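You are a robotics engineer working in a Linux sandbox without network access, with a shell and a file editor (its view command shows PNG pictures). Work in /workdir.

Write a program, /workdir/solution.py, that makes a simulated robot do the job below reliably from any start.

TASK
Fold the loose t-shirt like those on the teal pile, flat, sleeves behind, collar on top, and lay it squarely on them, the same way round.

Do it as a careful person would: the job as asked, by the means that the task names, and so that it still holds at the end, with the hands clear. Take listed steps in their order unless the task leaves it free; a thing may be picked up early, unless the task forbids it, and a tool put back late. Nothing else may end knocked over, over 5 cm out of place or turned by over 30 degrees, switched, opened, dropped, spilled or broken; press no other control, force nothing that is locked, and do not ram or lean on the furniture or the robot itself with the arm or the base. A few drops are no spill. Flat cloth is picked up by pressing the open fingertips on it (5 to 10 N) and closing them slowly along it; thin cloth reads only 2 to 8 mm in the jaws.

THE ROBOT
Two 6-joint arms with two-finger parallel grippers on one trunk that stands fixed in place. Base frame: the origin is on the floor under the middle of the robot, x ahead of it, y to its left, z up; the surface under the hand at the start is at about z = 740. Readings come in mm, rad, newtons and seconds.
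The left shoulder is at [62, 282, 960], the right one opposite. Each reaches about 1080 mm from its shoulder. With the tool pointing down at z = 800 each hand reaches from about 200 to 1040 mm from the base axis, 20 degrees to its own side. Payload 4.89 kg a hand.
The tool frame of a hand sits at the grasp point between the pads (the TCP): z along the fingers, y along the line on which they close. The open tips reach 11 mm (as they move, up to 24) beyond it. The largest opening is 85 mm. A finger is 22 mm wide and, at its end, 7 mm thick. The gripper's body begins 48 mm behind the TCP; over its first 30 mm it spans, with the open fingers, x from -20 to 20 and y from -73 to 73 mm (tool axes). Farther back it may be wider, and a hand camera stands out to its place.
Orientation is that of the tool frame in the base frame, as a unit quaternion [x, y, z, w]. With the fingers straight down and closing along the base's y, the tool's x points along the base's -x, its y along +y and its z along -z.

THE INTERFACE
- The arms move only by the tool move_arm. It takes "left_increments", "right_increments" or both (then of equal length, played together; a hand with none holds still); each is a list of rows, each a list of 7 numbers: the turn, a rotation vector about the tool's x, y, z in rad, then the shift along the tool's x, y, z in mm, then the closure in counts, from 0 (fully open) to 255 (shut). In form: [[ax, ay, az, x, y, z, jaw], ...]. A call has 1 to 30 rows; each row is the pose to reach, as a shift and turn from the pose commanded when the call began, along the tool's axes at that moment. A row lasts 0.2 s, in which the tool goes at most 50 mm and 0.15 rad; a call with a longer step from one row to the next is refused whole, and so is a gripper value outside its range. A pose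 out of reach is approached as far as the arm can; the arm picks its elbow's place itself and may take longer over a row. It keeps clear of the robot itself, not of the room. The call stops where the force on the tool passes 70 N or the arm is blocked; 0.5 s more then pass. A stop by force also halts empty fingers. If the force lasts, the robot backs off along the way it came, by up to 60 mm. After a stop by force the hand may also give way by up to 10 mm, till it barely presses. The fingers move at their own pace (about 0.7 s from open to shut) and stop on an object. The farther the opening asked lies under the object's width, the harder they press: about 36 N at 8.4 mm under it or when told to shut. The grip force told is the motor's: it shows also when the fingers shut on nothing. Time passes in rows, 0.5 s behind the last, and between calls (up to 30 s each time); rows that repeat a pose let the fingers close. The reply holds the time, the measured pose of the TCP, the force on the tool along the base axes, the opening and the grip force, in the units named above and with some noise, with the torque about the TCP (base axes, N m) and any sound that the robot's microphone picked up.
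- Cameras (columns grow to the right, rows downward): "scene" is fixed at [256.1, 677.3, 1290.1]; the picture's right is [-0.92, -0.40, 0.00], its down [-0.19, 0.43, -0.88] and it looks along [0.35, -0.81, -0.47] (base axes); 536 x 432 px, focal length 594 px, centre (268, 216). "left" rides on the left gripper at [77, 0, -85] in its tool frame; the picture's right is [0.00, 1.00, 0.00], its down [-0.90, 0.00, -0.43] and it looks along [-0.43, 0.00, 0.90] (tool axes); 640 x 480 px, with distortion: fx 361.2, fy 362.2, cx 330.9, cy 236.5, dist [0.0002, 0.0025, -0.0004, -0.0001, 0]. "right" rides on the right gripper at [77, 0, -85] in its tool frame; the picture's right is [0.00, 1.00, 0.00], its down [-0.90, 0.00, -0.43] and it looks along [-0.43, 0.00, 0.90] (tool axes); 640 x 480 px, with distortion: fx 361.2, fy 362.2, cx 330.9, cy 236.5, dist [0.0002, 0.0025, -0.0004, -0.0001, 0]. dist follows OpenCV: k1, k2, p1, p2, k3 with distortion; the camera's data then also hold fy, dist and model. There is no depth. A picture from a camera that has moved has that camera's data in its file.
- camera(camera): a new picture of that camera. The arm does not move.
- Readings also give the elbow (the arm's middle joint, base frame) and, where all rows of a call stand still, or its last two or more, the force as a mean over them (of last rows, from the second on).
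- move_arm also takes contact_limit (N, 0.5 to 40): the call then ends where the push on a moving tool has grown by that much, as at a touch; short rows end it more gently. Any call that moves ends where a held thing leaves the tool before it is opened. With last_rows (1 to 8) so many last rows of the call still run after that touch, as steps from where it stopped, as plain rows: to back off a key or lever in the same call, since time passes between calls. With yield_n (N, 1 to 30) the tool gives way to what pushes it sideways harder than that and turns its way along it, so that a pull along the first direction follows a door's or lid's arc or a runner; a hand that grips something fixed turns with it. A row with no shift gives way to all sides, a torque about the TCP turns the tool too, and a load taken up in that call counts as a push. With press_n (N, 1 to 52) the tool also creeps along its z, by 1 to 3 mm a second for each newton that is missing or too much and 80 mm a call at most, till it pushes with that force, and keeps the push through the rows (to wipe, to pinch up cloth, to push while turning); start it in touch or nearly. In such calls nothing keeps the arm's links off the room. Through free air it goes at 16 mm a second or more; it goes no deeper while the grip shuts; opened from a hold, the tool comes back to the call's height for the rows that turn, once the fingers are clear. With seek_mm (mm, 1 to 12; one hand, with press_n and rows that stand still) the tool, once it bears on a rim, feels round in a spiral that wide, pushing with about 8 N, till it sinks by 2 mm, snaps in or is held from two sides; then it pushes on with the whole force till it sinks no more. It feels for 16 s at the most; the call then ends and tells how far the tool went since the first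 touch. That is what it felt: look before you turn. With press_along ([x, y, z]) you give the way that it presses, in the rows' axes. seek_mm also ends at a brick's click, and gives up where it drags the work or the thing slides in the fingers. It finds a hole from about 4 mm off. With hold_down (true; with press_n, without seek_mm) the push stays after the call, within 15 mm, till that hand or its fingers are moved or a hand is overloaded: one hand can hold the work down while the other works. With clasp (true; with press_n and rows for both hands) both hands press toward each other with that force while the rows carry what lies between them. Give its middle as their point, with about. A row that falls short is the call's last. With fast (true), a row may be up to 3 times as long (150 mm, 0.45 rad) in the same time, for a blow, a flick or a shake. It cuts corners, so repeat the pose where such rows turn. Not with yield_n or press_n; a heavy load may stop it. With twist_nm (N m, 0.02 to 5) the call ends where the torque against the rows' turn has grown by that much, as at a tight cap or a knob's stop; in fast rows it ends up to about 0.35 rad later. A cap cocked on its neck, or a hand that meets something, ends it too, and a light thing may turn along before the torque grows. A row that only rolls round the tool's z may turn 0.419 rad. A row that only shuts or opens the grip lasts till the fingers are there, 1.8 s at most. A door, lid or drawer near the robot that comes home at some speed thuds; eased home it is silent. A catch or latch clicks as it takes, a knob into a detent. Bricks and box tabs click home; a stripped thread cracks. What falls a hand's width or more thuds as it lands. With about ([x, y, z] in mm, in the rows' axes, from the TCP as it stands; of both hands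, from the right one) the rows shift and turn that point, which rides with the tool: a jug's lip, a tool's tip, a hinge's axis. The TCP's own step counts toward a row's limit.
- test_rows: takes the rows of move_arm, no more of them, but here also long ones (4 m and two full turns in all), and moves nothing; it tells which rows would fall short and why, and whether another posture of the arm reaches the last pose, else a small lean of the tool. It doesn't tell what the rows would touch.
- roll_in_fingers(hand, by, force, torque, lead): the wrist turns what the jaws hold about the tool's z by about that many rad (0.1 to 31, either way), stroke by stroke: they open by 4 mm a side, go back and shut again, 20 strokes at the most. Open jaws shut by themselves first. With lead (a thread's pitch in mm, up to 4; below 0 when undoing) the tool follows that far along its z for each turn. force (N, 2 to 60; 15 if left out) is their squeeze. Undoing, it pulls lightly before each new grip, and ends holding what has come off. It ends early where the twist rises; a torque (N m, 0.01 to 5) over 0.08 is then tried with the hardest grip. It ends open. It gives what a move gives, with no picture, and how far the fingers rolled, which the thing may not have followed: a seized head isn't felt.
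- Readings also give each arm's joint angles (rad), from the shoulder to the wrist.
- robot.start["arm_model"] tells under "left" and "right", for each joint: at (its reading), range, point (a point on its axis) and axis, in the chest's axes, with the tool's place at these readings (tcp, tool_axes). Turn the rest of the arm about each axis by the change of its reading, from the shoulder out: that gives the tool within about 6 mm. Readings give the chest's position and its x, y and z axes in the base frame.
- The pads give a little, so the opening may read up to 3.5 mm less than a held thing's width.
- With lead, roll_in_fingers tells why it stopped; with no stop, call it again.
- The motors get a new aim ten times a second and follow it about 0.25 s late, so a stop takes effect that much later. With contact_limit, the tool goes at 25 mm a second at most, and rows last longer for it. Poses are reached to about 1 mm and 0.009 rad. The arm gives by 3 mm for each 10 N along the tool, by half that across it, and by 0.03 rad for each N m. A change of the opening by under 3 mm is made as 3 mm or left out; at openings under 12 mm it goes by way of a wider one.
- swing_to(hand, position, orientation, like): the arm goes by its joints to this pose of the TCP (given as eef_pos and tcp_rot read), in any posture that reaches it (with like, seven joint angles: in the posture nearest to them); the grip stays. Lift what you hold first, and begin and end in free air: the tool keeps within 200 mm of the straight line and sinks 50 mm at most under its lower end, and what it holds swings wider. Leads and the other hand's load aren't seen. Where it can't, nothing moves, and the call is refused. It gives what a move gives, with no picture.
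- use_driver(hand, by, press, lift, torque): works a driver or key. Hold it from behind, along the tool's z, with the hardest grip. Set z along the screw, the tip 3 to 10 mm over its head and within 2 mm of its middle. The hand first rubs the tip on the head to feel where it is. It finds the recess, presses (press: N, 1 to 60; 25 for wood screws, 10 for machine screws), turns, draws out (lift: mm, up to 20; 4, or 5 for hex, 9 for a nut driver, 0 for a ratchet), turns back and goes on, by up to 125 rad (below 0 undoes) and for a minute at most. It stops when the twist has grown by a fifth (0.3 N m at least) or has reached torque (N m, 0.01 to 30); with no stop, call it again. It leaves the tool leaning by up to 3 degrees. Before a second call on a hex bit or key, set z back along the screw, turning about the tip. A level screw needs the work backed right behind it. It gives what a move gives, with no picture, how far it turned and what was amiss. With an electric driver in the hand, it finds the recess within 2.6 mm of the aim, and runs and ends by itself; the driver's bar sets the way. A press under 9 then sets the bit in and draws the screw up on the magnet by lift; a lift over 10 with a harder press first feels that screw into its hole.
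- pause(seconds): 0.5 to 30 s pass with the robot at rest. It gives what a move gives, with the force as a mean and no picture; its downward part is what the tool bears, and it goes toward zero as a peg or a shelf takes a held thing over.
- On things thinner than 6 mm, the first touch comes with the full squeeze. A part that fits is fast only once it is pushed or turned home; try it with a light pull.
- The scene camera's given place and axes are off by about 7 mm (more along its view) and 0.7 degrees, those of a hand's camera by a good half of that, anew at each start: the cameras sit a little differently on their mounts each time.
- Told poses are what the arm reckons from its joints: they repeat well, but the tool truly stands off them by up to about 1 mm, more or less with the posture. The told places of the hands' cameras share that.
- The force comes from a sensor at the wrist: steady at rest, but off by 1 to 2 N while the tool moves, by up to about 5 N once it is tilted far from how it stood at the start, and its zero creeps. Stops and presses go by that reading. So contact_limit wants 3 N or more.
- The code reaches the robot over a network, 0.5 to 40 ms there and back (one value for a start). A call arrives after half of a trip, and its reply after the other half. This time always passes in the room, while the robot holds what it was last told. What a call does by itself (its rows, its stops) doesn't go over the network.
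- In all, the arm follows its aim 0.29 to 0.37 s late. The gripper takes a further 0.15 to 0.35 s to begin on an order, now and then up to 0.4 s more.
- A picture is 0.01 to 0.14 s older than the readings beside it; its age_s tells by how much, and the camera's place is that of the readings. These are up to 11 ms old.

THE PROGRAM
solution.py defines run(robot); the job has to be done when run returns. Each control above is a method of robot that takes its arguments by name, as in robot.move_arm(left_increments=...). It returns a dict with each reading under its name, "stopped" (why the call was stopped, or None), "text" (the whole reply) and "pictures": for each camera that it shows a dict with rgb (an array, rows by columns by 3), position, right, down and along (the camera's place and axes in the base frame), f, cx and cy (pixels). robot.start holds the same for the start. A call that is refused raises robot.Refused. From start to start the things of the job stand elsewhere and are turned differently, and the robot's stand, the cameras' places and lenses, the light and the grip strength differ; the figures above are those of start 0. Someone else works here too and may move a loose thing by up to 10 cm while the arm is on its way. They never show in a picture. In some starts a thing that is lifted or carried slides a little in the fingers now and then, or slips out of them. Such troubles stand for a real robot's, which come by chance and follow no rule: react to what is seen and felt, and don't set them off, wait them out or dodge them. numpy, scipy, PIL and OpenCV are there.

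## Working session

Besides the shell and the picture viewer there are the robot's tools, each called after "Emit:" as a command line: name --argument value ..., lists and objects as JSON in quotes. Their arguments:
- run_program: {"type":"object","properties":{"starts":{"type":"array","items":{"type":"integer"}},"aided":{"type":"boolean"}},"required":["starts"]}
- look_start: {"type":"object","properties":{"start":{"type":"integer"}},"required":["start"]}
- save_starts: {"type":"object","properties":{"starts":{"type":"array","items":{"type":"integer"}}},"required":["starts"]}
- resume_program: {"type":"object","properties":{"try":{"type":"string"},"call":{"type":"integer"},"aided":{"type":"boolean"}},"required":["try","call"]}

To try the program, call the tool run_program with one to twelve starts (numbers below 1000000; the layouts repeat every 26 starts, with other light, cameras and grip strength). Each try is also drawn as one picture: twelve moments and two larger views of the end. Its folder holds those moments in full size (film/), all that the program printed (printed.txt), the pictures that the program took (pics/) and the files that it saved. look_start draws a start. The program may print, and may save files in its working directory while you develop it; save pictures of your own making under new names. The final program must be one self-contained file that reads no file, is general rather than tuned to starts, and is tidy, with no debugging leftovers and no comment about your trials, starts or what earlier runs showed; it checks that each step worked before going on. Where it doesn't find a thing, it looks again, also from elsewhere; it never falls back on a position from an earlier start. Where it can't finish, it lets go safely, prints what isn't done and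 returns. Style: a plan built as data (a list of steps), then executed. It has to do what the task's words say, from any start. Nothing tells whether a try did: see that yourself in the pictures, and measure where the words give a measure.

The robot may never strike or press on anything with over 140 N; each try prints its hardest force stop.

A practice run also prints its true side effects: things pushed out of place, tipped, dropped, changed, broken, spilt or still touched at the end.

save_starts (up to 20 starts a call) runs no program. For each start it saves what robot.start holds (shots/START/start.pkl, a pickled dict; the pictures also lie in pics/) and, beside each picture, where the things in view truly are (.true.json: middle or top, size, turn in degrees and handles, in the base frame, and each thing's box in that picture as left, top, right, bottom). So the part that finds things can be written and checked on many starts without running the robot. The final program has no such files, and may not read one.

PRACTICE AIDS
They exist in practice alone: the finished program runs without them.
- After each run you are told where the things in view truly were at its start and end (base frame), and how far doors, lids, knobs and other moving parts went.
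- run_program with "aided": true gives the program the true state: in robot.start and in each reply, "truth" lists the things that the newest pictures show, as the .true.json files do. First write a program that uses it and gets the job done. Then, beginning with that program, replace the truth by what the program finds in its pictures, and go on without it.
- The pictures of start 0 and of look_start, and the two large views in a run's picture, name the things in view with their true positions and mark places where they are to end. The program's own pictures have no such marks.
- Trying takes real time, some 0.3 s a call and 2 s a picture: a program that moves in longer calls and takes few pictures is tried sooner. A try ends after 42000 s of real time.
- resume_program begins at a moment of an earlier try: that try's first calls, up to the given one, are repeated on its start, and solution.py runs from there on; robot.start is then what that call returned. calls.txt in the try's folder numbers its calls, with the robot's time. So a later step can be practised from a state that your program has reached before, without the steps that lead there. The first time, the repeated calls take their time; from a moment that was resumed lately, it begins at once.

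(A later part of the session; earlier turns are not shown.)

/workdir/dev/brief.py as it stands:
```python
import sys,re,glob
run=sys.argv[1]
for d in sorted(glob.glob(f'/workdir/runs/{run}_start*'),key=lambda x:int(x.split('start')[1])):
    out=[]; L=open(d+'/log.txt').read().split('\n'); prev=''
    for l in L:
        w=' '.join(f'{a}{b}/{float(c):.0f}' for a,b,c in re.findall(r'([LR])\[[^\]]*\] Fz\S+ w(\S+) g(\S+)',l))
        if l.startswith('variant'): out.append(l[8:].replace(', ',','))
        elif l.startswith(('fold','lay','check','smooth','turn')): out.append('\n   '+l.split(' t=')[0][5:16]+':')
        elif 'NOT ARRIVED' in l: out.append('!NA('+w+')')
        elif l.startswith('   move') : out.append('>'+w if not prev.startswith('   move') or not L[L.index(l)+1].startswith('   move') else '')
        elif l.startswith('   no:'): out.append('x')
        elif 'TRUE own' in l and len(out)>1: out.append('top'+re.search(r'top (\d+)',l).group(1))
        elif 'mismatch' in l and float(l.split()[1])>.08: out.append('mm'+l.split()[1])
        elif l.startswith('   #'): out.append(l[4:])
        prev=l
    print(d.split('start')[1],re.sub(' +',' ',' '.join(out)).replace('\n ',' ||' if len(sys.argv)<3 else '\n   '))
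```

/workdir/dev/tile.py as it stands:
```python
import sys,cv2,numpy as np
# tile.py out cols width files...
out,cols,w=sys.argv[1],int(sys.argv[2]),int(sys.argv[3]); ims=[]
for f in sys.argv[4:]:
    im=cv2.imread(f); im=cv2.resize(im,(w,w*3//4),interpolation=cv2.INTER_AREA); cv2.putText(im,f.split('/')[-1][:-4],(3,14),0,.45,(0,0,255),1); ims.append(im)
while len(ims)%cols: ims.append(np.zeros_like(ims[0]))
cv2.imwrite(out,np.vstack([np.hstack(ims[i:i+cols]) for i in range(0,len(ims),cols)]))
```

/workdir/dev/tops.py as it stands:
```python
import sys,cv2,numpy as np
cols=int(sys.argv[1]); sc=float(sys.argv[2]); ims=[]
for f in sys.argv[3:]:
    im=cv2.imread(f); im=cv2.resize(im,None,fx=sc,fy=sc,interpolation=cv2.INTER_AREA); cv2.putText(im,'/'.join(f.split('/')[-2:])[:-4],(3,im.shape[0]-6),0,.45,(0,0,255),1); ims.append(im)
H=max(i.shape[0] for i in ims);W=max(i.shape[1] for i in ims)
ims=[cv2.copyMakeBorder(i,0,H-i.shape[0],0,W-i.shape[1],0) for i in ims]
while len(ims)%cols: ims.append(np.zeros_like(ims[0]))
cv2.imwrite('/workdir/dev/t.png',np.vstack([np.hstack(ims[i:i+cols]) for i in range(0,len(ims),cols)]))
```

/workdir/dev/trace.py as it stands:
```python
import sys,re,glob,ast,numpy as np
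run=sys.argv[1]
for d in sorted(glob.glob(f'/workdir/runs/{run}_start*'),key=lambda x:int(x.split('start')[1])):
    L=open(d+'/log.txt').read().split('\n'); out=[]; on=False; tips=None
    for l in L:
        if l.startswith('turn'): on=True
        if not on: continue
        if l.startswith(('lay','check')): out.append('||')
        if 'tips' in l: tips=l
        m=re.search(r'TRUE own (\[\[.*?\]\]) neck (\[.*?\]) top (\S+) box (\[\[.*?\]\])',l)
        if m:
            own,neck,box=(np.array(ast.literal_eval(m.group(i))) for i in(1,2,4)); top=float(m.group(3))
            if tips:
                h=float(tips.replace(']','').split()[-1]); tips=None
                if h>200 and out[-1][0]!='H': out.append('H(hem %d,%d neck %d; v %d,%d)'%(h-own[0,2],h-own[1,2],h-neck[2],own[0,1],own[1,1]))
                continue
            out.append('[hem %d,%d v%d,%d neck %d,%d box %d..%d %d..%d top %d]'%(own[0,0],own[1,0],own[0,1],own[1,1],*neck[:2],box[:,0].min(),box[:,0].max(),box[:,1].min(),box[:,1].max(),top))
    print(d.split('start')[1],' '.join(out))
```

```bash
cd /workdir; python3 dev/brief.py 016; python3 dev/trace.py 016; python3 dev/tops.py 4 0.9 $(ls runs/016_start*/end.png)
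```

```text
387 81 (33,9) 7 | (38,0)  ||the left si: >L3.5/22 R3.8/21 >L3.1/21 R3.5/21 top30  ||the right s: x x x >L3.5/21 R3.8/8 >L3.1/21 R3.8/7 top42  ||the collar : x x x x >L5.6/14 R2.8/4 >L4.9/20 R2.8/4 top43  ||the folded : turn [617. 169.] -> [ 575. -68. 18. -102.] >L7.7/17 R5.9/15 >L7.3/16 R5.6/14 top43  ||he shirt on: x far [25. 22. 10.] near [ 0. 10. 10.] >L7.3/17 R8.4/17 >L6.6/16 R8.0/17 >L6.6/16 R8.0/16  ||that it li: top81
398 80 (32,13) 2 | (40,3)  ||the left si: >L1.7/35 R3.3/35 >L1.7/35 R3.3/35 top42  ||the right s: x x x >L4.3/9 R4.3/8 >L4.0/8 R4.0/8 top44  ||the collar : >L4.3/4 R3.3/16 >L2.6/34 R3.3/16 top59  ||the folded : turn [578. 121.] -> [ 544. -123. 18. -102.] >L5.9/21 R7.9/19 >L4.3/35 R6.9/15 top59  ||he shirt on: far [10. 15. 10.] near [ 0. 10. 10.] >L7.9/34 R7.9/35 >L7.6/33 R7.6/34 mm0.12 >L7.6/34 R7.6/34  ||that it li: top80
436 80 (34,13) 7 | (38,0)  ||the left si: x >L4.9/4 R3.6/24 >L4.3/3 R3.6/24 top35  ||the right s: x x x >L4.9/4 R3.6/24 >L4.3/2 R3.6/24 top37  ||the collar : x x x x x x x x x >L6.5/15 R3.6/24 >L5.9/14 R3.6/24 top49  ||the folded : turn [562. 164.] -> [ 525. -79. 18. -102.] >L6.8/20 R5.9/15 >L6.8/19 R5.6/15 top42  ||he shirt on: far [10. 15. 10.] near [ 0. 10. 10.] >L6.5/20 R7.6/17 >L6.5/20 R7.6/17 >L6.5/20 R7.6/17  ||that it li: top74
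440 80 (32,13) 2 | (40,3)  ||the left si: >L2.8/42 R3.6/29 >L2.8/42 R3.6/28 top33  ||the right s: >R3.2/27 L3.2/42 >R2.8/26 L3.2/41 top48  ||the collar : x >L6.4/14 R3.2/12 >L6.0/12 R2.8/12 top37  ||the folded : turn [452. 34.] -> [416. 277. 18. 102.] >L7.2/32 R7.2/19 >L6.8/31 R7.2/18 top40  ||he shirt on: x far [25. 22. 10.] near [ 0. 10. 10.] >L6.8/35 R9.2/42 >L6.4/34 R8.4/42 >L6.4/34 R8.4/40  ||that it li: top77
444 81 (33,9) 7 | (40,3)  ||the left si: >L3.3/6 R3.3/37 >L3.3/5 R3.3/37 top31  ||the right s: x x x >L4.8/6 R4.4/9 >L4.4/4 R4.1/9 top47  ||the collar : >L5.9/14 R3.7/13 >L4.8/36 R3.7/13 top45  ||the folded : turn [586. 133.] -> [ 544. -105. 18. -102.] >L7.0/23 R8.9/36 >L6.7/21 R8.5/36 top38  ||he shirt on: x x far [30. 34. 10.] near [ 0. 10. 10.] >L8.5/37 R7.8/25 >L8.1/36 R7.0/24 mm0.69 !NA(L7.8/36 R7.0/23) !NA(L84.7/0 R85.1/0) top71 STOP the folded shirt has not the size of those on the pile
453 81 (33,9) 7 | (38,0)  ||the left si: >L3.5/10 R3.2/44 >L3.5/8 R3.2/44 top29  ||the right s: x x x mm0.09 >L2.8/44 R4.5/6 >L2.8/44 R4.5/6 top40  ||the collar : x >L4.5/44 R0.5/0 x >L4.5/44 R5.2/5 >L4.0/44 R2.8/44 top40  ||the folded : turn [536. 110.] -> [ 526. -131. 18. -94.] >L6.8/30 R6.0/30 >L6.5/29 R5.5/29 top35  ||he shirt on: far [10. 15. 10.] near [ 0. 10. 10.] >L6.5/26 R7.2/37 >L6.5/26 R6.8/35 mm0.10 mm0.10 >L6.5/25 R6.8/36  ||that it li: top77
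454 80 (34,13) 7 | (38,0)  ||the left si: >L4.3/5 R3.6/34 >L2.4/34 R3.6/34 top42  ||the right s: >R4.3/10 L3.6/34 >R4.1/9 L3.1/34 top51  ||the collar : >L3.1/31 R2.9/33 >L2.9/31 R2.9/33 top38  ||the folded : turn [531. 37.] -> [490. 276. 18. 102.] >L7.7/28 R6.0/17 >L6.0/23 R5.3/34 top34  ||he shirt on: x far [25. 22. 10.] near [ 0. 10. 10.] >L6.7/18 R7.9/33 >L6.5/18 R7.7/32 >L6.5/17 R7.7/31  ||that it li: top75
475 80 (34,13) 7 | (40,3)  ||the left si: >L5.2/3 R3.9/14 >L3.6/22 R3.9/13 top33  ||the right s: >R3.6/22 L3.9/8 >R3.6/22 L3.6/8 top43  ||the collar : >L6.5/15 R2.1/9 >L6.0/14 R2.1/9 top47  ||the folded : turn [542. -0.] -> [502. 240. 18. 102.] >L7.3/17 R8.3/22 >L6.8/15 R7.3/20 top42  ||he shirt on: x far [25. 22. 10.] near [ 0. 10. 10.] >L9.6/21 R8.8/21 >L9.1/21 R8.3/21 >L9.1/20 R8.1/19  ||that it li: top80
481 80 (34,13) 7 | (40,3)  ||the left si: >L2.8/36 R4.3/7 >L2.8/36 R4.3/6 top33  ||the right s: x x x >L3.2/36 R3.6/36 >L3.2/36 R3.2/36 top42  ||the collar : x x x >L4.3/9 R2.0/36 >L4.1/8 R2.0/36 top47  ||the folded : turn [555. 151.] -> [ 517. -91. 18. -102.] >L8.8/36 R6.4/26 >L7.1/31 R5.6/24 top41  ||he shirt on: x x x x far [10. 15. 10.] near [-15. 10. 10.] >L7.6/32 R9.7/32 >L7.1/31 R8.8/29 mm0.09 >L6.9/30 R8.4/28  ||that it li: top84
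497 80 (32,13) 2 | (38,0)  ||the left si: >L2.6/35 R3.6/35 >L2.3/35 R3.3/35 top32  ||the right s: >R4.3/8 L3.6/35 >R4.0/6 L3.3/34 top43  ||the collar : x >L3.6/28 R4.0/9 >L3.3/27 R3.6/9 top55  ||the folded : turn [463. -21.] -> [427. 223. 18. 102.] >L7.9/32 R5.3/34 >L7.3/29 R5.3/35 top41  ||he shirt on: x x x x far [60. 40. 10.] near [ 0. 10. 10.] >L6.9/18 R8.2/35 >L6.3/16 R7.6/32 >L5.9/16 R6.9/30  ||that it li: top78
498 81 (33,9) 7 | (40,3)  ||the left si: >L4.3/7 R3.5/24 >L4.3/6 R3.5/24 top25  ||the right s: >R3.1/23 L3.5/8 >R3.1/24 L3.5/8 top34  ||the collar : x x >L5.9/11 R0.0/19 x x >L7.4/3 R2.7/4 >L4.7/22 R2.7/3 top57  ||the folded : turn [480. 100.] -> [ 443. -142. 18. -102.] >L7.0/14 R8.2/17 >L7.0/14 R7.0/15 top57  ||he shirt on: x x x x x x x x far [10. 15. 10.] near [-30. 10. 10.] >L8.6/24 R7.0/20 >L8.2/23 R6.6/20 mm0.11 >L8.2/24 R6.6/20  ||that it li: top73
503 80 (32,13) 2 | (38,0)  ||the left si: >L2.3/45 R3.2/44 >L2.1/45 R3.2/45 top36  ||the right s: x x x >L3.2/10 R3.7/18 >L2.8/9 R3.7/18 top46  ||the collar : x >L6.4/16 R2.1/22 >L6.0/15 R2.1/23 top52  ||the folded : turn [593. 111.] -> [ 549. -125. 18. -102.] >L7.1/29 R6.4/22 >L6.4/25 R5.3/45 top33  ||he shirt on: x far [25. 22. 10.] near [ 0. 10. 10.] mm0.11 >L6.4/34 R8.1/33 >L6.0/33 R7.6/32 mm0.40 !NA(L6.0/32 R7.6/32) !NA(L85.1/0 R85.1/0) top76 STOP the folded shirt has not the size of those on the pile
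387 [hem -105,-98 v-41,43 neck -117,-22 box -112..114 -100..109 top 43] || || [hem 107,97 v22,-49 neck 106,23 box -119..116 -114..103 top 81]
398 [hem -112,-112 v-35,37 neck -6,23 box -117..109 -102..103 top 59] || || [hem 104,101 v34,-26 neck 101,-2 box -115..112 -101..104 top 80]
436 [hem -101,-92 v-37,51 neck -117,-7 box -108..113 -104..107 top 42] || || [hem 112,98 v29,-47 neck 111,9 box -116..102 -113..123 top 74]
440 [hem -92,-93 v-42,57 neck -108,-13 box -99..116 -107..111 top 40] || || [hem 84,75 v10,-57 neck 97,6 box -120..84 -120..107 top 77]
444 [hem -96,-89 v-53,53 neck -117,-11 box -103..112 -114..109 top 38] || [hem -25,-32 v-30,45 neck -74,-5 box -72..70 -105..96 top 71]
453 [hem -108,-114 v-41,58 neck -110,0 box -117..109 -106..109 top 35] || || [hem 106,96 v33,-19 neck 90,-8 box -124..111 -98..106 top 77]
454 [hem -100,-91 v-36,50 neck -115,-6 box -108..115 -106..106 top 34] || || [hem 111,91 v30,-64 neck 102,5 box -119..117 -122..103 top 75]
475 [hem -99,-88 v-38,42 neck -106,3 box -107..108 -105..108 top 42] || || [hem 84,95 v16,-25 neck 95,1 box -123..99 -108..95 top 80]
481 [hem -104,-100 v-40,37 neck -109,-14 box -109..114 -103..108 top 41] || || [hem 90,92 v10,-37 neck 91,12 box -124..104 -111..103 top 84]
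497 [hem -103,-98 v-38,39 neck -111,4 box -109..117 -104..103 top 41] || || [hem 116,98 v15,-56 neck 96,-14 box -119..122 -121..99 top 78]
498 [hem -110,-109 v-59,53 neck -94,1 box -117..105 -111..109 top 57] || || [hem 86,104 v26,-58 neck 84,1 box -129..109 -111..103 top 73]
503 [hem -105,-101 v-57,57 neck -116,-7 box -111..111 -111..112 top 33] || [hem -47,-55 v-53,44 neck -86,1 box -84..87 -102..109 top 76]
```

View /workdir/dev/t.png

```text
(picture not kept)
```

```bash
cd /workdir; for s in 444 503; do sed -n '/^lay the/,$p' runs/016_start$s/log.txt | cut -c1-260; ls runs/016_start$s/pics/*.png | tail -7 | tr '\n' ' '; echo; done; grep -h 'mismatch.*pile' runs/016_start*/log.txt | awk '{printf "%s/%s/%s ", $2,$4,$5} END {print ""}'; python3 dev/tile.py dev/t.png 2 560 $(for s in 444 503; do ls runs/016_start$s/pics/*.png | tail -5 | head -2; done)
```

```text
lay the shirt on the pile t=86.6  
   mismatch 0.00 pile 0.00 0.10
   mismatch 0.03 pile 0.00 0.03
   no: left hand would fall short: row 15, 16, 17, 18 (row 15: joint 3 at its end (1 is at the shoulder); short by 30.0 mm and 0.105 rad; no clear 
   no: left hand would fall short: row 17, 18 (row 17: joint 3 at its end (1 is at the shoulder); short by 13.0 mm and 0.035 rad; no clear posture 
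   # far [30. 34. 10.] near [ 0. 10. 10.]
   mismatch 0.03
   mismatch 0.02
   press 3  t=97.3 L[ 469. -100.  772.] Fz3.0 w40.7 g0.5 R[ 617. -134.  772.] Fz3.0 w40.0 g0.8 
   press 3  t=98.6 L[ 470. -101.  771.] Fz4.9 w40.7 g1.0 R[ 618. -134.  771.] Fz5.8 w40.3 g0.1 
   press 6  t=100.4 L[474. -84. 772.] Fz6.6 w8.9 g37.2 R[ 621. -116.  772.] Fz7.8 w8.1 g26.1 
   move 2  t=101.6 L[474. -84. 794.] Fz0.1 w8.5 g36.6 R[ 620. -116.  794.] Fz0.2 w7.8 g25.2 
   move 11  t=104.4 L[ 486.  -24. 1038.] Fz0.0 w8.5 g36.9 R[ 636.  -58. 1038.] Fz-0.1 w7.8 g25.2 
   move 24  t=109.9 L[ 750. -328. 1032.] Fz-1.6 w8.1 g36.5 R[ 713. -483. 1034.] Fz-0.8 w7.0 g23.7 
   mismatch 0.69 pile 0.61 0.58
   move 36 NOT ARRIVED time_s: 118.5 left_eef_pos: [473.2, -84.6, 781.6] left_tcp_rot: [0.108, 0.99, -0.01, 0.091] left_contact_force: [-2.1, 1.8, 17.6] left_moment: [0.1, -0.17, -0.07] left_gripper_width: 7.8 left_finger_f t=118.5 L[473. -85. 782.] Fz17.6 w7.
   move 4 NOT ARRIVED time_s: 123.0 left_eef_pos: [473.7, -84.1, 863.8] left_tcp_rot: [0.109, 0.99, -0.01, 0.087] left_contact_force: [-1.4, 0.2, 0.0] left_moment: [-0.02, -0.19, -0.01] left_gripper_width: 84.7 left_finger t=123.0 L[474. -84. 864.] Fz0.0 w84.7
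   TRUE own [[-25, -30, 6], [-32, 45, 10], [20, -16, 5], [-27, -73, 47]] neck [-74, -5, 2] top 71.0 box [[40, -105], [70, 93], [-52, 96], [-72, -100]] open 0.17
   not seen
   # STOP the folded shirt has not the size of those on the pile
runs/016_start444/pics/101_left.png runs/016_start444/pics/102_right.png runs/016_start444/pics/112_left.png runs/016_start444/pics/113_right.png runs/016_start444/pics/121_left.png runs/016_start444/pics/122_right.png runs/016_start444/pics/123_right.png 
lay the shirt on the pile t=90.0  
   mismatch 0.00 pile 0.00 0.01
   mismatch 0.02 pile 0.00 0.00
   no: left hand would fall short: row 14, 15, 16 (row 14: joint 3 at its end (1 is at the shoulder); short by 9.0 mm and 0.017 rad; no clear postu
   # far [25. 22. 10.] near [ 0. 10. 10.]
   mismatch 0.02
   mismatch 0.11
   press 3  t=100.5 L[ 472. -115.  771.] Fz4.6 w38.0 g1.0 R[ 618. -149.  770.] Fz6.6 w38.9 g0.9 
   press 6  t=102.3 L[476. -99. 773.] Fz7.5 w6.4 g33.6 R[ 624. -134.  774.] Fz9.4 w8.1 g33.3 
   move 2  t=103.3 L[476. -98. 793.] Fz-0.3 w6.4 g33.8 R[ 623. -134.  795.] Fz-0.8 w8.1 g33.4 
   move 11  t=106.2 L[ 489.  -39. 1042.] Fz-0.6 w6.4 g33.8 R[ 637.  -75. 1041.] Fz-0.2 w8.1 g33.1 
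   move 18  t=110.4 L[ 710. -298. 1038.] Fz-1.0 w6.0 g33.3 R[ 724. -455. 1040.] Fz-1.3 w7.6 g31.7 
   mismatch 0.40 pile 0.55 0.55
   move 30 NOT ARRIVED time_s: 117.1 left_eef_pos: [476.2, -99.1, 777.0] left_tcp_rot: [0.117, 0.989, -0.01, 0.088] left_contact_force: [0.0, -0.6, 6.1] left_moment: [0.01, -0.02, -0.05] left_gripper_width: 6.0 left_finger_ t=117.1 L[476. -99. 777.] Fz6.1 w6.0
   move 4 NOT ARRIVED time_s: 121.3 left_eef_pos: [475.6, -98.8, 864.7] left_tcp_rot: [0.117, 0.989, -0.01, 0.088] left_contact_force: [0.0, 0.0, -0.2] left_moment: [0.02, 0.04, 0.02] left_gripper_width: 85.1 left_finger_f t=121.3 L[476. -99. 865.] Fz-0.2 w85.
   TRUE own [[-47, -53, 4], [-55, 44, 9], [18, 11, 5], [-12, -78, 12]] neck [-86, 1, 4] top 76.0 box [[87, -86], [37, 109], [-75, 107], [-84, -102]] open 0.2
   sides [-106.8   86.9] [-104.5  107.4] [-89.3  24.4] ends [-80.7  62. ] [-89.7  72.9] [-81.1  79.2] [-93.   95.8] [-91.   93.5] at [ 552.  -106.1] -112.9
   # STOP the folded shirt has not the size of those on the pile
runs/016_start503/pics/100_left.png runs/016_start503/pics/101_right.png runs/016_start503/pics/110_left.png runs/016_start503/pics/111_right.png runs/016_start503/pics/118_left.png runs/016_start503/pics/119_right.png runs/016_start503/pics/120_right.png 
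0.00/0.00/0.00 0.01/0.00/0.00 0.00/0.14/0.32 0.00/0.00/0.03 0.00/0.00/0.00 0.00/0.00/0.00 0.03/0.12/0.25 0.12/0.03/0.02 0.00/0.00/0.00 0.00/0.00/0.00 0.01/0.06/0.14 0.06/0.06/0.12 0.00/0.00/0.00 0.00/0.00/0.00 0.00/0.09/0.26 0.00/0.05/0.23 0.00/0.00/0.10 0.03/0.00/0.03 0.69/0.61/0.58 0.00/0.00/0.00 0.00/0.00/0.00 0.10/0.17/0.31 0.10/0.07/0.16 0.00/0.00/0.00 0.00/0.00/0.00 0.00/0.02/0.15 0.00/0.00/0.05 0.00/0.00/0.00 0.00/0.00/0.00 0.00/0.25/0.44 0.00/0.00/0.13 0.00/0.00/0.00 0.01/0.00/0.00 0.00/0.01/0.08 0.09/0.02/0.00 0.00/0.00/0.00 0.01/0.00/0.00 0.00/0.00/0.00 0.00/0.00/0.00 0.00/0.00/0.00 0.00/0.00/0.00 0.05/0.16/0.26 0.11/0.11/0.21 0.00/0.00/0.01 0.02/0.00/0.00 0.40/0.55/0.55 
```

View /workdir/dev/t.png

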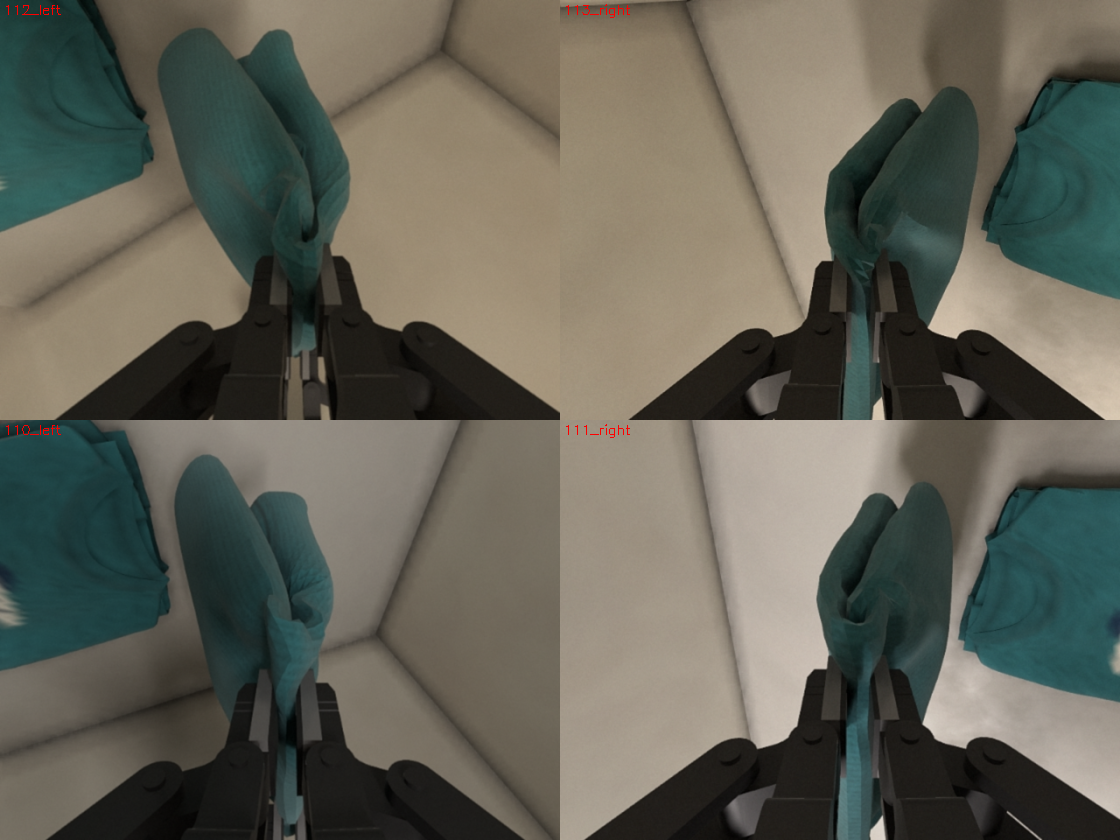

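```bash
cd /workdir; wc -l dev/parts/*; cat dev/parts/a_geom.py dev/parts/b_see.py
```

```text
   82 dev/parts/a_geom.py
  224 dev/parts/b_see.py
  121 dev/parts/c_move.py
  462 dev/parts/d_job.py
   84 dev/parts/z_dev.py
   27 dev/parts/z_probe.py
    4 dev/parts/z_var.py
 1004 total
"""Fold the loose t-shirt and lay it on the teal pile.

The shirt lies on its front. Both hands fold its sides in and then its collar end onto the
hem. They take the packet by its crease, draw it a quarter turn round on the table, change
ends, and carry it hanging to the pile, where they lay it down collar end first.
Lengths are in mm, angles in degrees and forces in N.
"""
from collections import namedtuple
from itertools import product

import cv2
import numpy as np
from scipy.optimize import least_squares
from scipy.spatial.transform import Rotation

TABLE = 740.0
SIDE = {"left": 1, "right": -1}
UP = np.array([0.0, 0.0, 1.0])


class Unfinished(Exception):
    """The job can't go on."""


class NotSeen(Unfinished):
    """The pictures don't show what was looked for."""


class OutOfReach(Unfinished):
    """The arms can't make a move."""


# ---------------------------------------------------------------- geometry

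def unit(angle):
    return np.array([np.cos(np.radians(angle)), np.sin(np.radians(angle))])


def bearing(vector):
    return np.degrees(np.arctan2(vector[1], vector[0]))


def wrap(angle):
    return (angle + 180) % 360 - 180


class Frame:
    """Axes on the table: u runs along the heading, v to its left, heights from the table."""

    def __init__(self, origin, yaw):
        self.origin, self.yaw = np.array(origin[:2], float), float(yaw)
        self.axes = np.array([unit(yaw), unit(yaw + 90)])

    def base(self, uv):
        return self.origin + np.asarray(uv, float) @ self.axes

    def local(self, xy):
        return (np.asarray(xy, float)[..., :2] - self.origin) @ self.axes.T

    def __call__(self, u, v, height=0.0):
        return np.append(self.base((u, v)), TABLE + height)

    def direction(self, uv):
        return np.append(np.asarray(uv, float) @ self.axes, 0.0)


def centroid(polygon):
    moments = cv2.moments(np.float32(polygon))
    return np.array([moments["m10"], moments["m01"]]) / moments["m00"]


def polygon_distance(points, polygon):
    """Distance of each point from a counter-clockwise polygon's edge, negative inside."""
    edges = np.roll(polygon, -1, 0) - polygon
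    offsets = points[:, None] - polygon
    along = np.clip((offsets * edges).sum(-1) / (edges ** 2).sum(-1), 0, 1)
    gaps = np.linalg.norm(offsets - along[..., None] * edges, axis=-1)
    across = edges[:, 1] * offsets[..., 0] - edges[:, 0] * offsets[..., 1]
    above = offsets[..., 1] < 0
    crossings = (above != np.roll(above, -1, 1)) & (across * edges[:, 1] < 0)
    return gaps.min(1) * np.where(crossings.sum(1) % 2, -1, 1)


# ---------------------------------------------------------------- seeing

# Rough left half of a t-shirt's outline, u from the hem; the fit adapts it to the shirt seen.
HEM, ARMPIT, CUFF_LOW, CUFF_TIP, SHOULDER, COLLAR, NECK_SIDE, NECK = range(8)
PATTERN = np.array([[0, 182], [295, 182], [280, 220], [384, 285],
                    [456, 160], [498, 52], [488, 32], [484, 0]], float)
FREE = np.ones(PATTERN.shape, bool)
FREE[HEM, 0] = FREE[NECK, 1] = FREE[NECK_SIDE, 1] = False
MOUNT_DOUBT = np.array([0.005, 0.005, 0.005, 3.0, 3.0, 4.0])    # rad and mm, camera axes


class View:
    """A hand camera's picture, sorted into cloth, bare table and the rest."""

    def __init__(self, hand, picture, mounts):
        self.hand, self.mounts = hand, mounts
        self.told_place = np.array(picture["position"], float)
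        self.told_axes = Rotation.from_matrix(
            np.array([picture["right"], picture["down"], picture["along"]], float).T)
        self.lens = np.array([[picture["f"], 0, picture["cx"]],
                              [0, picture.get("fy", picture["f"]), picture["cy"]], [0, 0, 1.0]])
        self.dist = np.array(picture.get("dist", np.zeros(5)), float)
        rgb = cv2.GaussianBlur(np.asarray(picture["rgb"], np.float32), (0, 0), 0.9)
        red, green, blue = np.moveaxis(rgb, -1, 0)
        total = rgb.sum(-1) + 25
        teal = ((green - red) / total > 0.07) & ((blue - green) / total < 0.09)
        self.cloth = cv2.morphologyEx(teal.astype(np.uint8), cv2.MORPH_OPEN, np.ones((3, 3)))
        self.red = red
        cloth_green = np.median(green[teal]) if teal.sum() > 500 else 90
        self.bare = (~teal & (red > 0.85 * cloth_green)).astype(np.uint8)
        self.rays = self._rays(self._outline())

    def _outline(self):
        """Pixels where cloth borders on bare table."""
        contours, _ = cv2.findContours(cv2.dilate(self.cloth, np.ones((3, 3))),
                                       cv2.RETR_EXTERNAL, cv2.CHAIN_APPROX_NONE)
        found = [c[::4, 0] for c in contours if len(c) > 120]
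        pixels = np.vstack(found) if found else np.zeros((0, 2), int)
        by_table = cv2.dilate(self.bare, np.ones((9, 9)))
        other = cv2.erode(1 - (self.cloth | self.bare), np.ones((7, 7)))
        good = by_table & (1 - cv2.dilate(other, np.ones((15, 15))))
        good[:4] = good[-4:] = good[:, :4] = good[:, -4:] = 0
        return pixels[good[pixels[:, 1], pixels[:, 0]] > 0]

    def _rays(self, pixels):
        if not len(pixels):
            return np.zeros((0, 3))
        flat = cv2.undistortPoints(pixels.reshape(-1, 1, 2).astype(float), self.lens, self.dist)
        return np.c_[flat[:, 0], np.ones(len(pixels))]

    def pose(self, mount=None):
        mount = self.mounts[self.hand] if mount is None else mount
        axes = self.told_axes * Rotation.from_rotvec(mount[:3])
        return self.told_place + self.told_axes.apply(mount[3:]), axes.as_matrix()

    def edge(self, height, mount=None, rays=None):
        """Where the cloth's outline lies, taken to be at this height."""
        place, axes = self.pose(mount)
        rays = (self.rays if rays is None else rays) @ axes.T
        reach = (TABLE + height - place[2]) / np.minimum(rays[:, 2], -0.05)
        return place[:2] + rays[:, :2] * reach[:, None]

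    def sample(self, image, xy, height):
        """The image's values at these places; 0 where they are out of sight."""
        place, axes = self.pose()
        seen = (xy - place[:2]) @ axes[:2] + (TABLE + height - place[2]) * axes[2]
        x, y = (np.clip(seen[..., i] / np.maximum(seen[..., 2], 1), -1.3, 1.3) for i in (0, 1))
        k1, k2, p1, p2, k3 = self.dist
        r = x * x + y * y
        radial = 1 + r * (k1 + r * (k2 + r * k3))
        x, y = (x * radial + 2 * p1 * x * y + p2 * (r + 2 * x * x),
                y * radial + 2 * p2 * x * y + p1 * (r + 2 * y * y))
        return cv2.remap(image, np.float32(self.lens[0, 0] * x + self.lens[0, 2]),
                         np.float32(self.lens[1, 1] * y + self.lens[1, 2]), cv2.INTER_NEAREST)

    def votes(self, xy, height):
        """+1 where it shows cloth, -1 where it shows the table, else 0."""
        return self.sample(np.float32(self.cloth) - self.bare, xy, height)


def grid(frame, u_range, v_range, step):
    uv = np.stack(np.meshgrid(np.arange(*u_range, step), np.arange(*v_range, step),
                              indexing="ij"), -1).astype(float)
    return uv, frame.base(uv)


def outline(half):
    """The whole counter-clockwise outline that belongs to a left half."""
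    return np.vstack([half[:-1] * [1, -1], half[::-1]])


def locate_shirt(views):
    """The frame in which the pattern covers most cloth and least table, and how well it fits."""
    step, radius = 8, 45
    _, xy = grid(Frame((0, 0), 0), (-100, 1400), (-1000, 1000), step)
    votes = np.sign(sum(view.votes(xy, 2) for view in views))
    middle = np.array([PATTERN[NECK, 0] / 2, 0])
    best = (-1, None)
    for yaw in range(-180, 180, 5):
        corners = Frame((0, 0), yaw).base(outline(PATTERN) - middle) / step + radius
        stamp = np.zeros((2 * radius + 1,) * 2, np.float32)
        cv2.fillPoly(stamp, [np.int32(np.round(corners[:, ::-1] * 8))], 1, shift=3)
        area = stamp.sum()
        stamp = 2 * stamp - cv2.dilate(stamp, np.ones((7, 7)))
        _, score, _, (col, row) = cv2.minMaxLoc(cv2.matchTemplate(votes, stamp, cv2.TM_CCORR))
        if score / area > best[0]:
            centre = Frame(xy[row + radius, col + radius], yaw)
            best = (score / area, Frame(centre.base(-middle), yaw))
    return best[1], best[0]


def fit_shirt(views, frame, mounts):
    """Fit the shirt's place, its shape and both cameras' mounts to the outlines in all views."""
    def unpack(x):
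        half = PATTERN.copy()
        half[FREE] += 3 * x[15:]
        return (Frame(frame.origin + 30 * x[:2], frame.yaw + 5 * x[2]), half,
                {"left": x[3:9] * MOUNT_DOUBT, "right": x[9:15] * MOUNT_DOUBT})

    def misses(x, rays):
        at, half, mount = unpack(x)
        points = np.vstack([v.edge(2, mount[v.hand], r) for v, r in zip(views, rays)])
        return polygon_distance(at.local(points), outline(half))

    x = np.zeros(15 + FREE.sum())
    for gate, count in ((30, 15), (9, len(x)), (4, len(x))):
        at, half, mount = unpack(x)
        rays = []
        for view in views:
            gap = polygon_distance(at.local(view.edge(2, mount[view.hand])), outline(half))
            near = view.rays[abs(gap) < gate]
            rays.append(near[::1 + len(near) // 100])
        x[:count] = least_squares(
            lambda y: np.r_[np.arcsinh(misses(np.r_[y, x[count:]], rays) / gate * 3) * gate / 6, y],
            x[:count], max_nfev=5).x
    at, half, mount = unpack(x)
    mounts.update(mount)
    return at, half, float(np.sqrt(np.mean(misses(x, rays) ** 2)))


def refit(points, polygon, frame):
    """The frame moved so that the polygon, given in it, lies on the points near it."""
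    x = np.zeros(3)

    def moved(y):
        return Frame(frame.origin + 10 * y[:2], frame.yaw + 2 * y[2])

    for gate in (40, 12, 4):
        near = points[abs(polygon_distance(moved(x).local(points), polygon)) < gate]
        x = least_squares(lambda y: np.r_[np.arcsinh(
            polygon_distance(moved(y).local(near), polygon) / gate * 3) * gate / 6, y / 3],
            x, max_nfev=6).x
    return moved(x)


class Patch:
    """The largest piece of cloth that the views show round a frame's origin."""

    STEP = 1.5

    def __init__(self, views, frame, height, radius=340, leave_out=None):
        _, xy = grid(frame, (-radius, radius), (-radius, radius), self.STEP)
        votes = np.array([view.votes(xy, height) for view in views])
        mask = np.uint8((votes > 0).any(0) & ~(votes < 0).any(0))
        if leave_out is not None:
            corners = [np.int32((frame.local(leave_out)[:, ::-1] + radius) / self.STEP)]
            cv2.polylines(cv2.fillPoly(mask, corners, 0), corners, True, 0, int(40 / self.STEP))
        mask = cv2.morphologyEx(mask, cv2.MORPH_OPEN, np.ones((3, 3)))
        contours, _ = cv2.findContours(mask, cv2.RETR_EXTERNAL, cv2.CHAIN_APPROX_NONE)
        contour = max(contours, key=cv2.contourArea, default=None)
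        if contour is None or cv2.contourArea(contour) * self.STEP ** 2 < 100 ** 2:
            raise NotSeen("there is no cloth in sight")
        inside = cv2.fillPoly(np.zeros_like(mask), [contour], 1) > 0
        self.points, self.bright = xy[inside], xy[inside & (votes < 0).any(0)]
        corners = cv2.approxPolyDP(contour, 1.0, True)[:, 0]
        self.polygon = xy[corners[:, 1], corners[:, 0]]

    def print_place(self):
        """The middle of the bright print on the chest."""
        if len(self.bright) < 50:
            raise NotSeen("the chest print is not in sight")
        return self.bright.mean(0)

    def span(self, frame, axis, at, width=4.0):
        """Lowest and highest coordinate along an axis, where the other coordinate is `at`."""
        points = frame.local(self.points)
        line = points[abs(points[:, 1 - axis] - at) < width / 2, axis]
        if not len(line):
            raise NotSeen("the cloth's edge is not in sight")
        return np.array([line.min() - self.STEP / 2, line.max() + self.STEP / 2])

    def squared(self, near_yaw):
        """The frame in its middle and along its sides, its length and its width."""
        yaw = cv2.minAreaRect(np.float32(self.polygon))[2]
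        frame = Frame(self.points.mean(0), near_yaw + (yaw - near_yaw + 45) % 90 - 45)
        length, width = np.ptp(frame.local(self.points), axis=0)
        stations = np.linspace(-0.36, 0.36, 9) * length
        sides = np.array([self.span(frame, 1, u) for u in stations])
        slope, offset = np.polyfit(stations, sides.mean(1), 1)
        frame = Frame(frame.base((0, offset)), frame.yaw + np.degrees(np.arctan(slope)))
        ends = np.array([self.span(frame, 0, v) for v in np.linspace(-0.35, 0.35, 15) * width])
        low, high = np.percentile(ends[:, 0], 25), np.percentile(ends[:, 1], 75)
        return (Frame(frame.base(((low + high) / 2, 0)), frame.yaw), high - low,
                float(np.median(np.ptp(sides, axis=1))))


def mismatch(views, polygon, place, height, slack=8):
    """The share of the cloth's rim round a place that no longer lies along the polygon."""
    xy = grid(Frame(place, 0), (-100, 100), (-100, 100), 4)[1]
    gaps = polygon_distance(xy.reshape(-1, 2), polygon).reshape(xy.shape[:2])
    votes = np.sign(sum(view.votes(xy, height) for view in views))
    seen = (abs(gaps) > slack) & (abs(gaps) < slack + 12) & (votes != 0)
    return np.mean(votes[seen] * gaps[seen] > 0) if seen.sum() > 10 else 0.0


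def top_height(views, frame):
    """The height at which two views of a pile's top agree best."""
    _, xy = grid(frame, (-90, 90), (-75, 75), 1.5)
    heights = np.arange(5, 160, 2.0)
    scores = [np.corrcoef(*(view.sample(view.red, xy, h).ravel() for view in views))[0, 1]
              for h in heights]
    return float(heights[np.nanargmax(scores)])
```

```bash
cd /workdir; cat dev/parts/c_move.py
```

```text
# ---------------------------------------------------------------- moving

Pose = namedtuple("Pose", "place turn opening")
DOWN = Rotation.from_quat([0, 1, 0, 0])
OPEN, ROW_SHIFT, ROW_TURN = 85.0, 48.0, 0.147
WRIST_MIDDLE = {"left": -60, "right": 60}      # heading round which a wrist has room to turn


def downward(yaw, lean=(0, 0, 0)):
    """Fingers down and closing across the heading, then leant by a rotation vector."""
    return (Rotation.from_rotvec(np.radians(lean))
            * Rotation.from_rotvec(np.radians(yaw) * UP) * DOWN)


def heading(hand, turn):
    middle = WRIST_MIDDLE[hand]
    return middle + wrap(bearing(turn.apply([0, 1, 0])) - 90 - middle)


def tips_at(place, turn, opening):
    """The pose that puts the middle between the fingertips at this place."""
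    beyond = 24 - 13 * (opening / OPEN) ** 2
    return Pose(place - turn.apply([0, 0, beyond]), turn, opening)


def raised(pose, by):
    return pose._replace(place=pose.place + by * UP)


def between(start, end, share):
    turn = start.turn * Rotation.from_rotvec(share * (start.turn.inv() * end.turn).as_rotvec())
    return Pose(start.place + share * (end.place - start.place), turn,
                start.opening + share * (end.opening - start.opening))


class Arms:
    """Both arms, moved through poses given in the base frame."""

    def __init__(self, robot):
        self.robot, self.reading, self.aim = robot, robot.start, {}
        for hand in SIDE:
            self.aim[hand] = Pose(self.place(hand), Rotation.from_quat(
                self.reading[hand + "_tcp_rot"]), min(self.opening(hand), OPEN))

    def place(self, hand):
        return np.array(self.reading[hand + "_eef_pos"], float)

    def opening(self, hand):
        return self.reading[hand + "_gripper_width"]

    def push(self, hand):
        return self.reading[hand + "_contact_force"][2]

    def _rows(self, paths):
        arguments = {}
        for hand, path in paths.items():
            back, last, rows = self.aim[hand].turn.inv(), np.zeros(3), []
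            for pose in path:
                turn = (back * pose.turn).as_rotvec()
                other_way = turn * (1 - 2 * np.pi / max(np.linalg.norm(turn), 1e-6))
                last = min(turn, other_way, key=lambda t: np.linalg.norm(t - last))
                shift = back.apply(pose.place - self.aim[hand].place)
                rows.append(np.r_[last, shift, 255 * (1 - pose.opening / OPEN)].tolist())
            arguments[hand + "_increments"] = rows
        return arguments

    def can_follow(self, paths):
        """Whether the arms can go through these poses; nothing moves."""
        try:
            return "short" not in self.robot.test_rows(**self._rows(paths))["text"]
        except self.robot.Refused:
            return False

    def follow(self, paths, press=None):
        """Run the rows; tell whether the hands got to their ends."""
        options = {"press_n": press} if press else {}
        for first in range(0, len(next(iter(paths.values()))), 30):
            part = {hand: path[first:first + 30] for hand, path in paths.items()}
            self.reading = self.robot.move_arm(**self._rows(part), **options)
            arrived = not self.reading["stopped"]
            for hand, path in part.items():
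                place, turn = self.place(hand), Rotation.from_quat(self.reading[hand + "_tcp_rot"])
                miss = (place - path[-1].place)[:2 if press else 3]
                if np.linalg.norm(miss) < 7 and (turn.inv() * path[-1].turn).magnitude() < 0.04:
                    turn = path[-1].turn
                else:
                    arrived = False
                give = 0.3 * max(self.push(hand), 0) if press else 0
                self.aim[hand] = Pose(place - give * UP, turn, path[-1].opening)
            if not arrived:
                return False
        return True

    def glide(self, goals, step=ROW_SHIFT):
        """Straight through each hand's list of poses, the hands in step."""
        paths = {hand: [self.aim[hand]] for hand in goals}
        for poses in zip(*goals.values()):
            legs = [(paths[hand][-1], pose) for hand, pose in zip(goals, poses)]
            count = int(np.ceil(max(max(np.linalg.norm(b.place - a.place) / step,
                                        (a.turn.inv() * b.turn).magnitude() / ROW_TURN, 0.5)
                                    for a, b in legs)))
            for hand, (a, b) in zip(goals, legs):
                paths[hand] += [between(a, b, i / count) for i in range(1, count + 1)]
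        return self.follow({hand: path[1:] for hand, path in paths.items()})

    def way_to(self, hand, goal):
        """Poses that lead to the goal, turning the way that the wrist has room for."""
        start = self.aim[hand]
        yaw = (heading(hand, start.turn) + heading(hand, goal.turn)) / 2
        middle = (start.place + goal.place) / 2
        return [Pose(middle, downward(yaw), goal.opening), goal]

    def travel(self, goals):
        return self.glide({hand: self.way_to(hand, goal) for hand, goal in goals.items()})

    def let_go(self, hands, rise=90):
        self.glide({hand: [self.aim[hand]._replace(opening=45)] for hand in hands})
        self.glide({hand: [raised(self.aim[hand], 25), raised(self.aim[hand], rise)._replace(
            opening=OPEN)] for hand in hands}, step=25)
```

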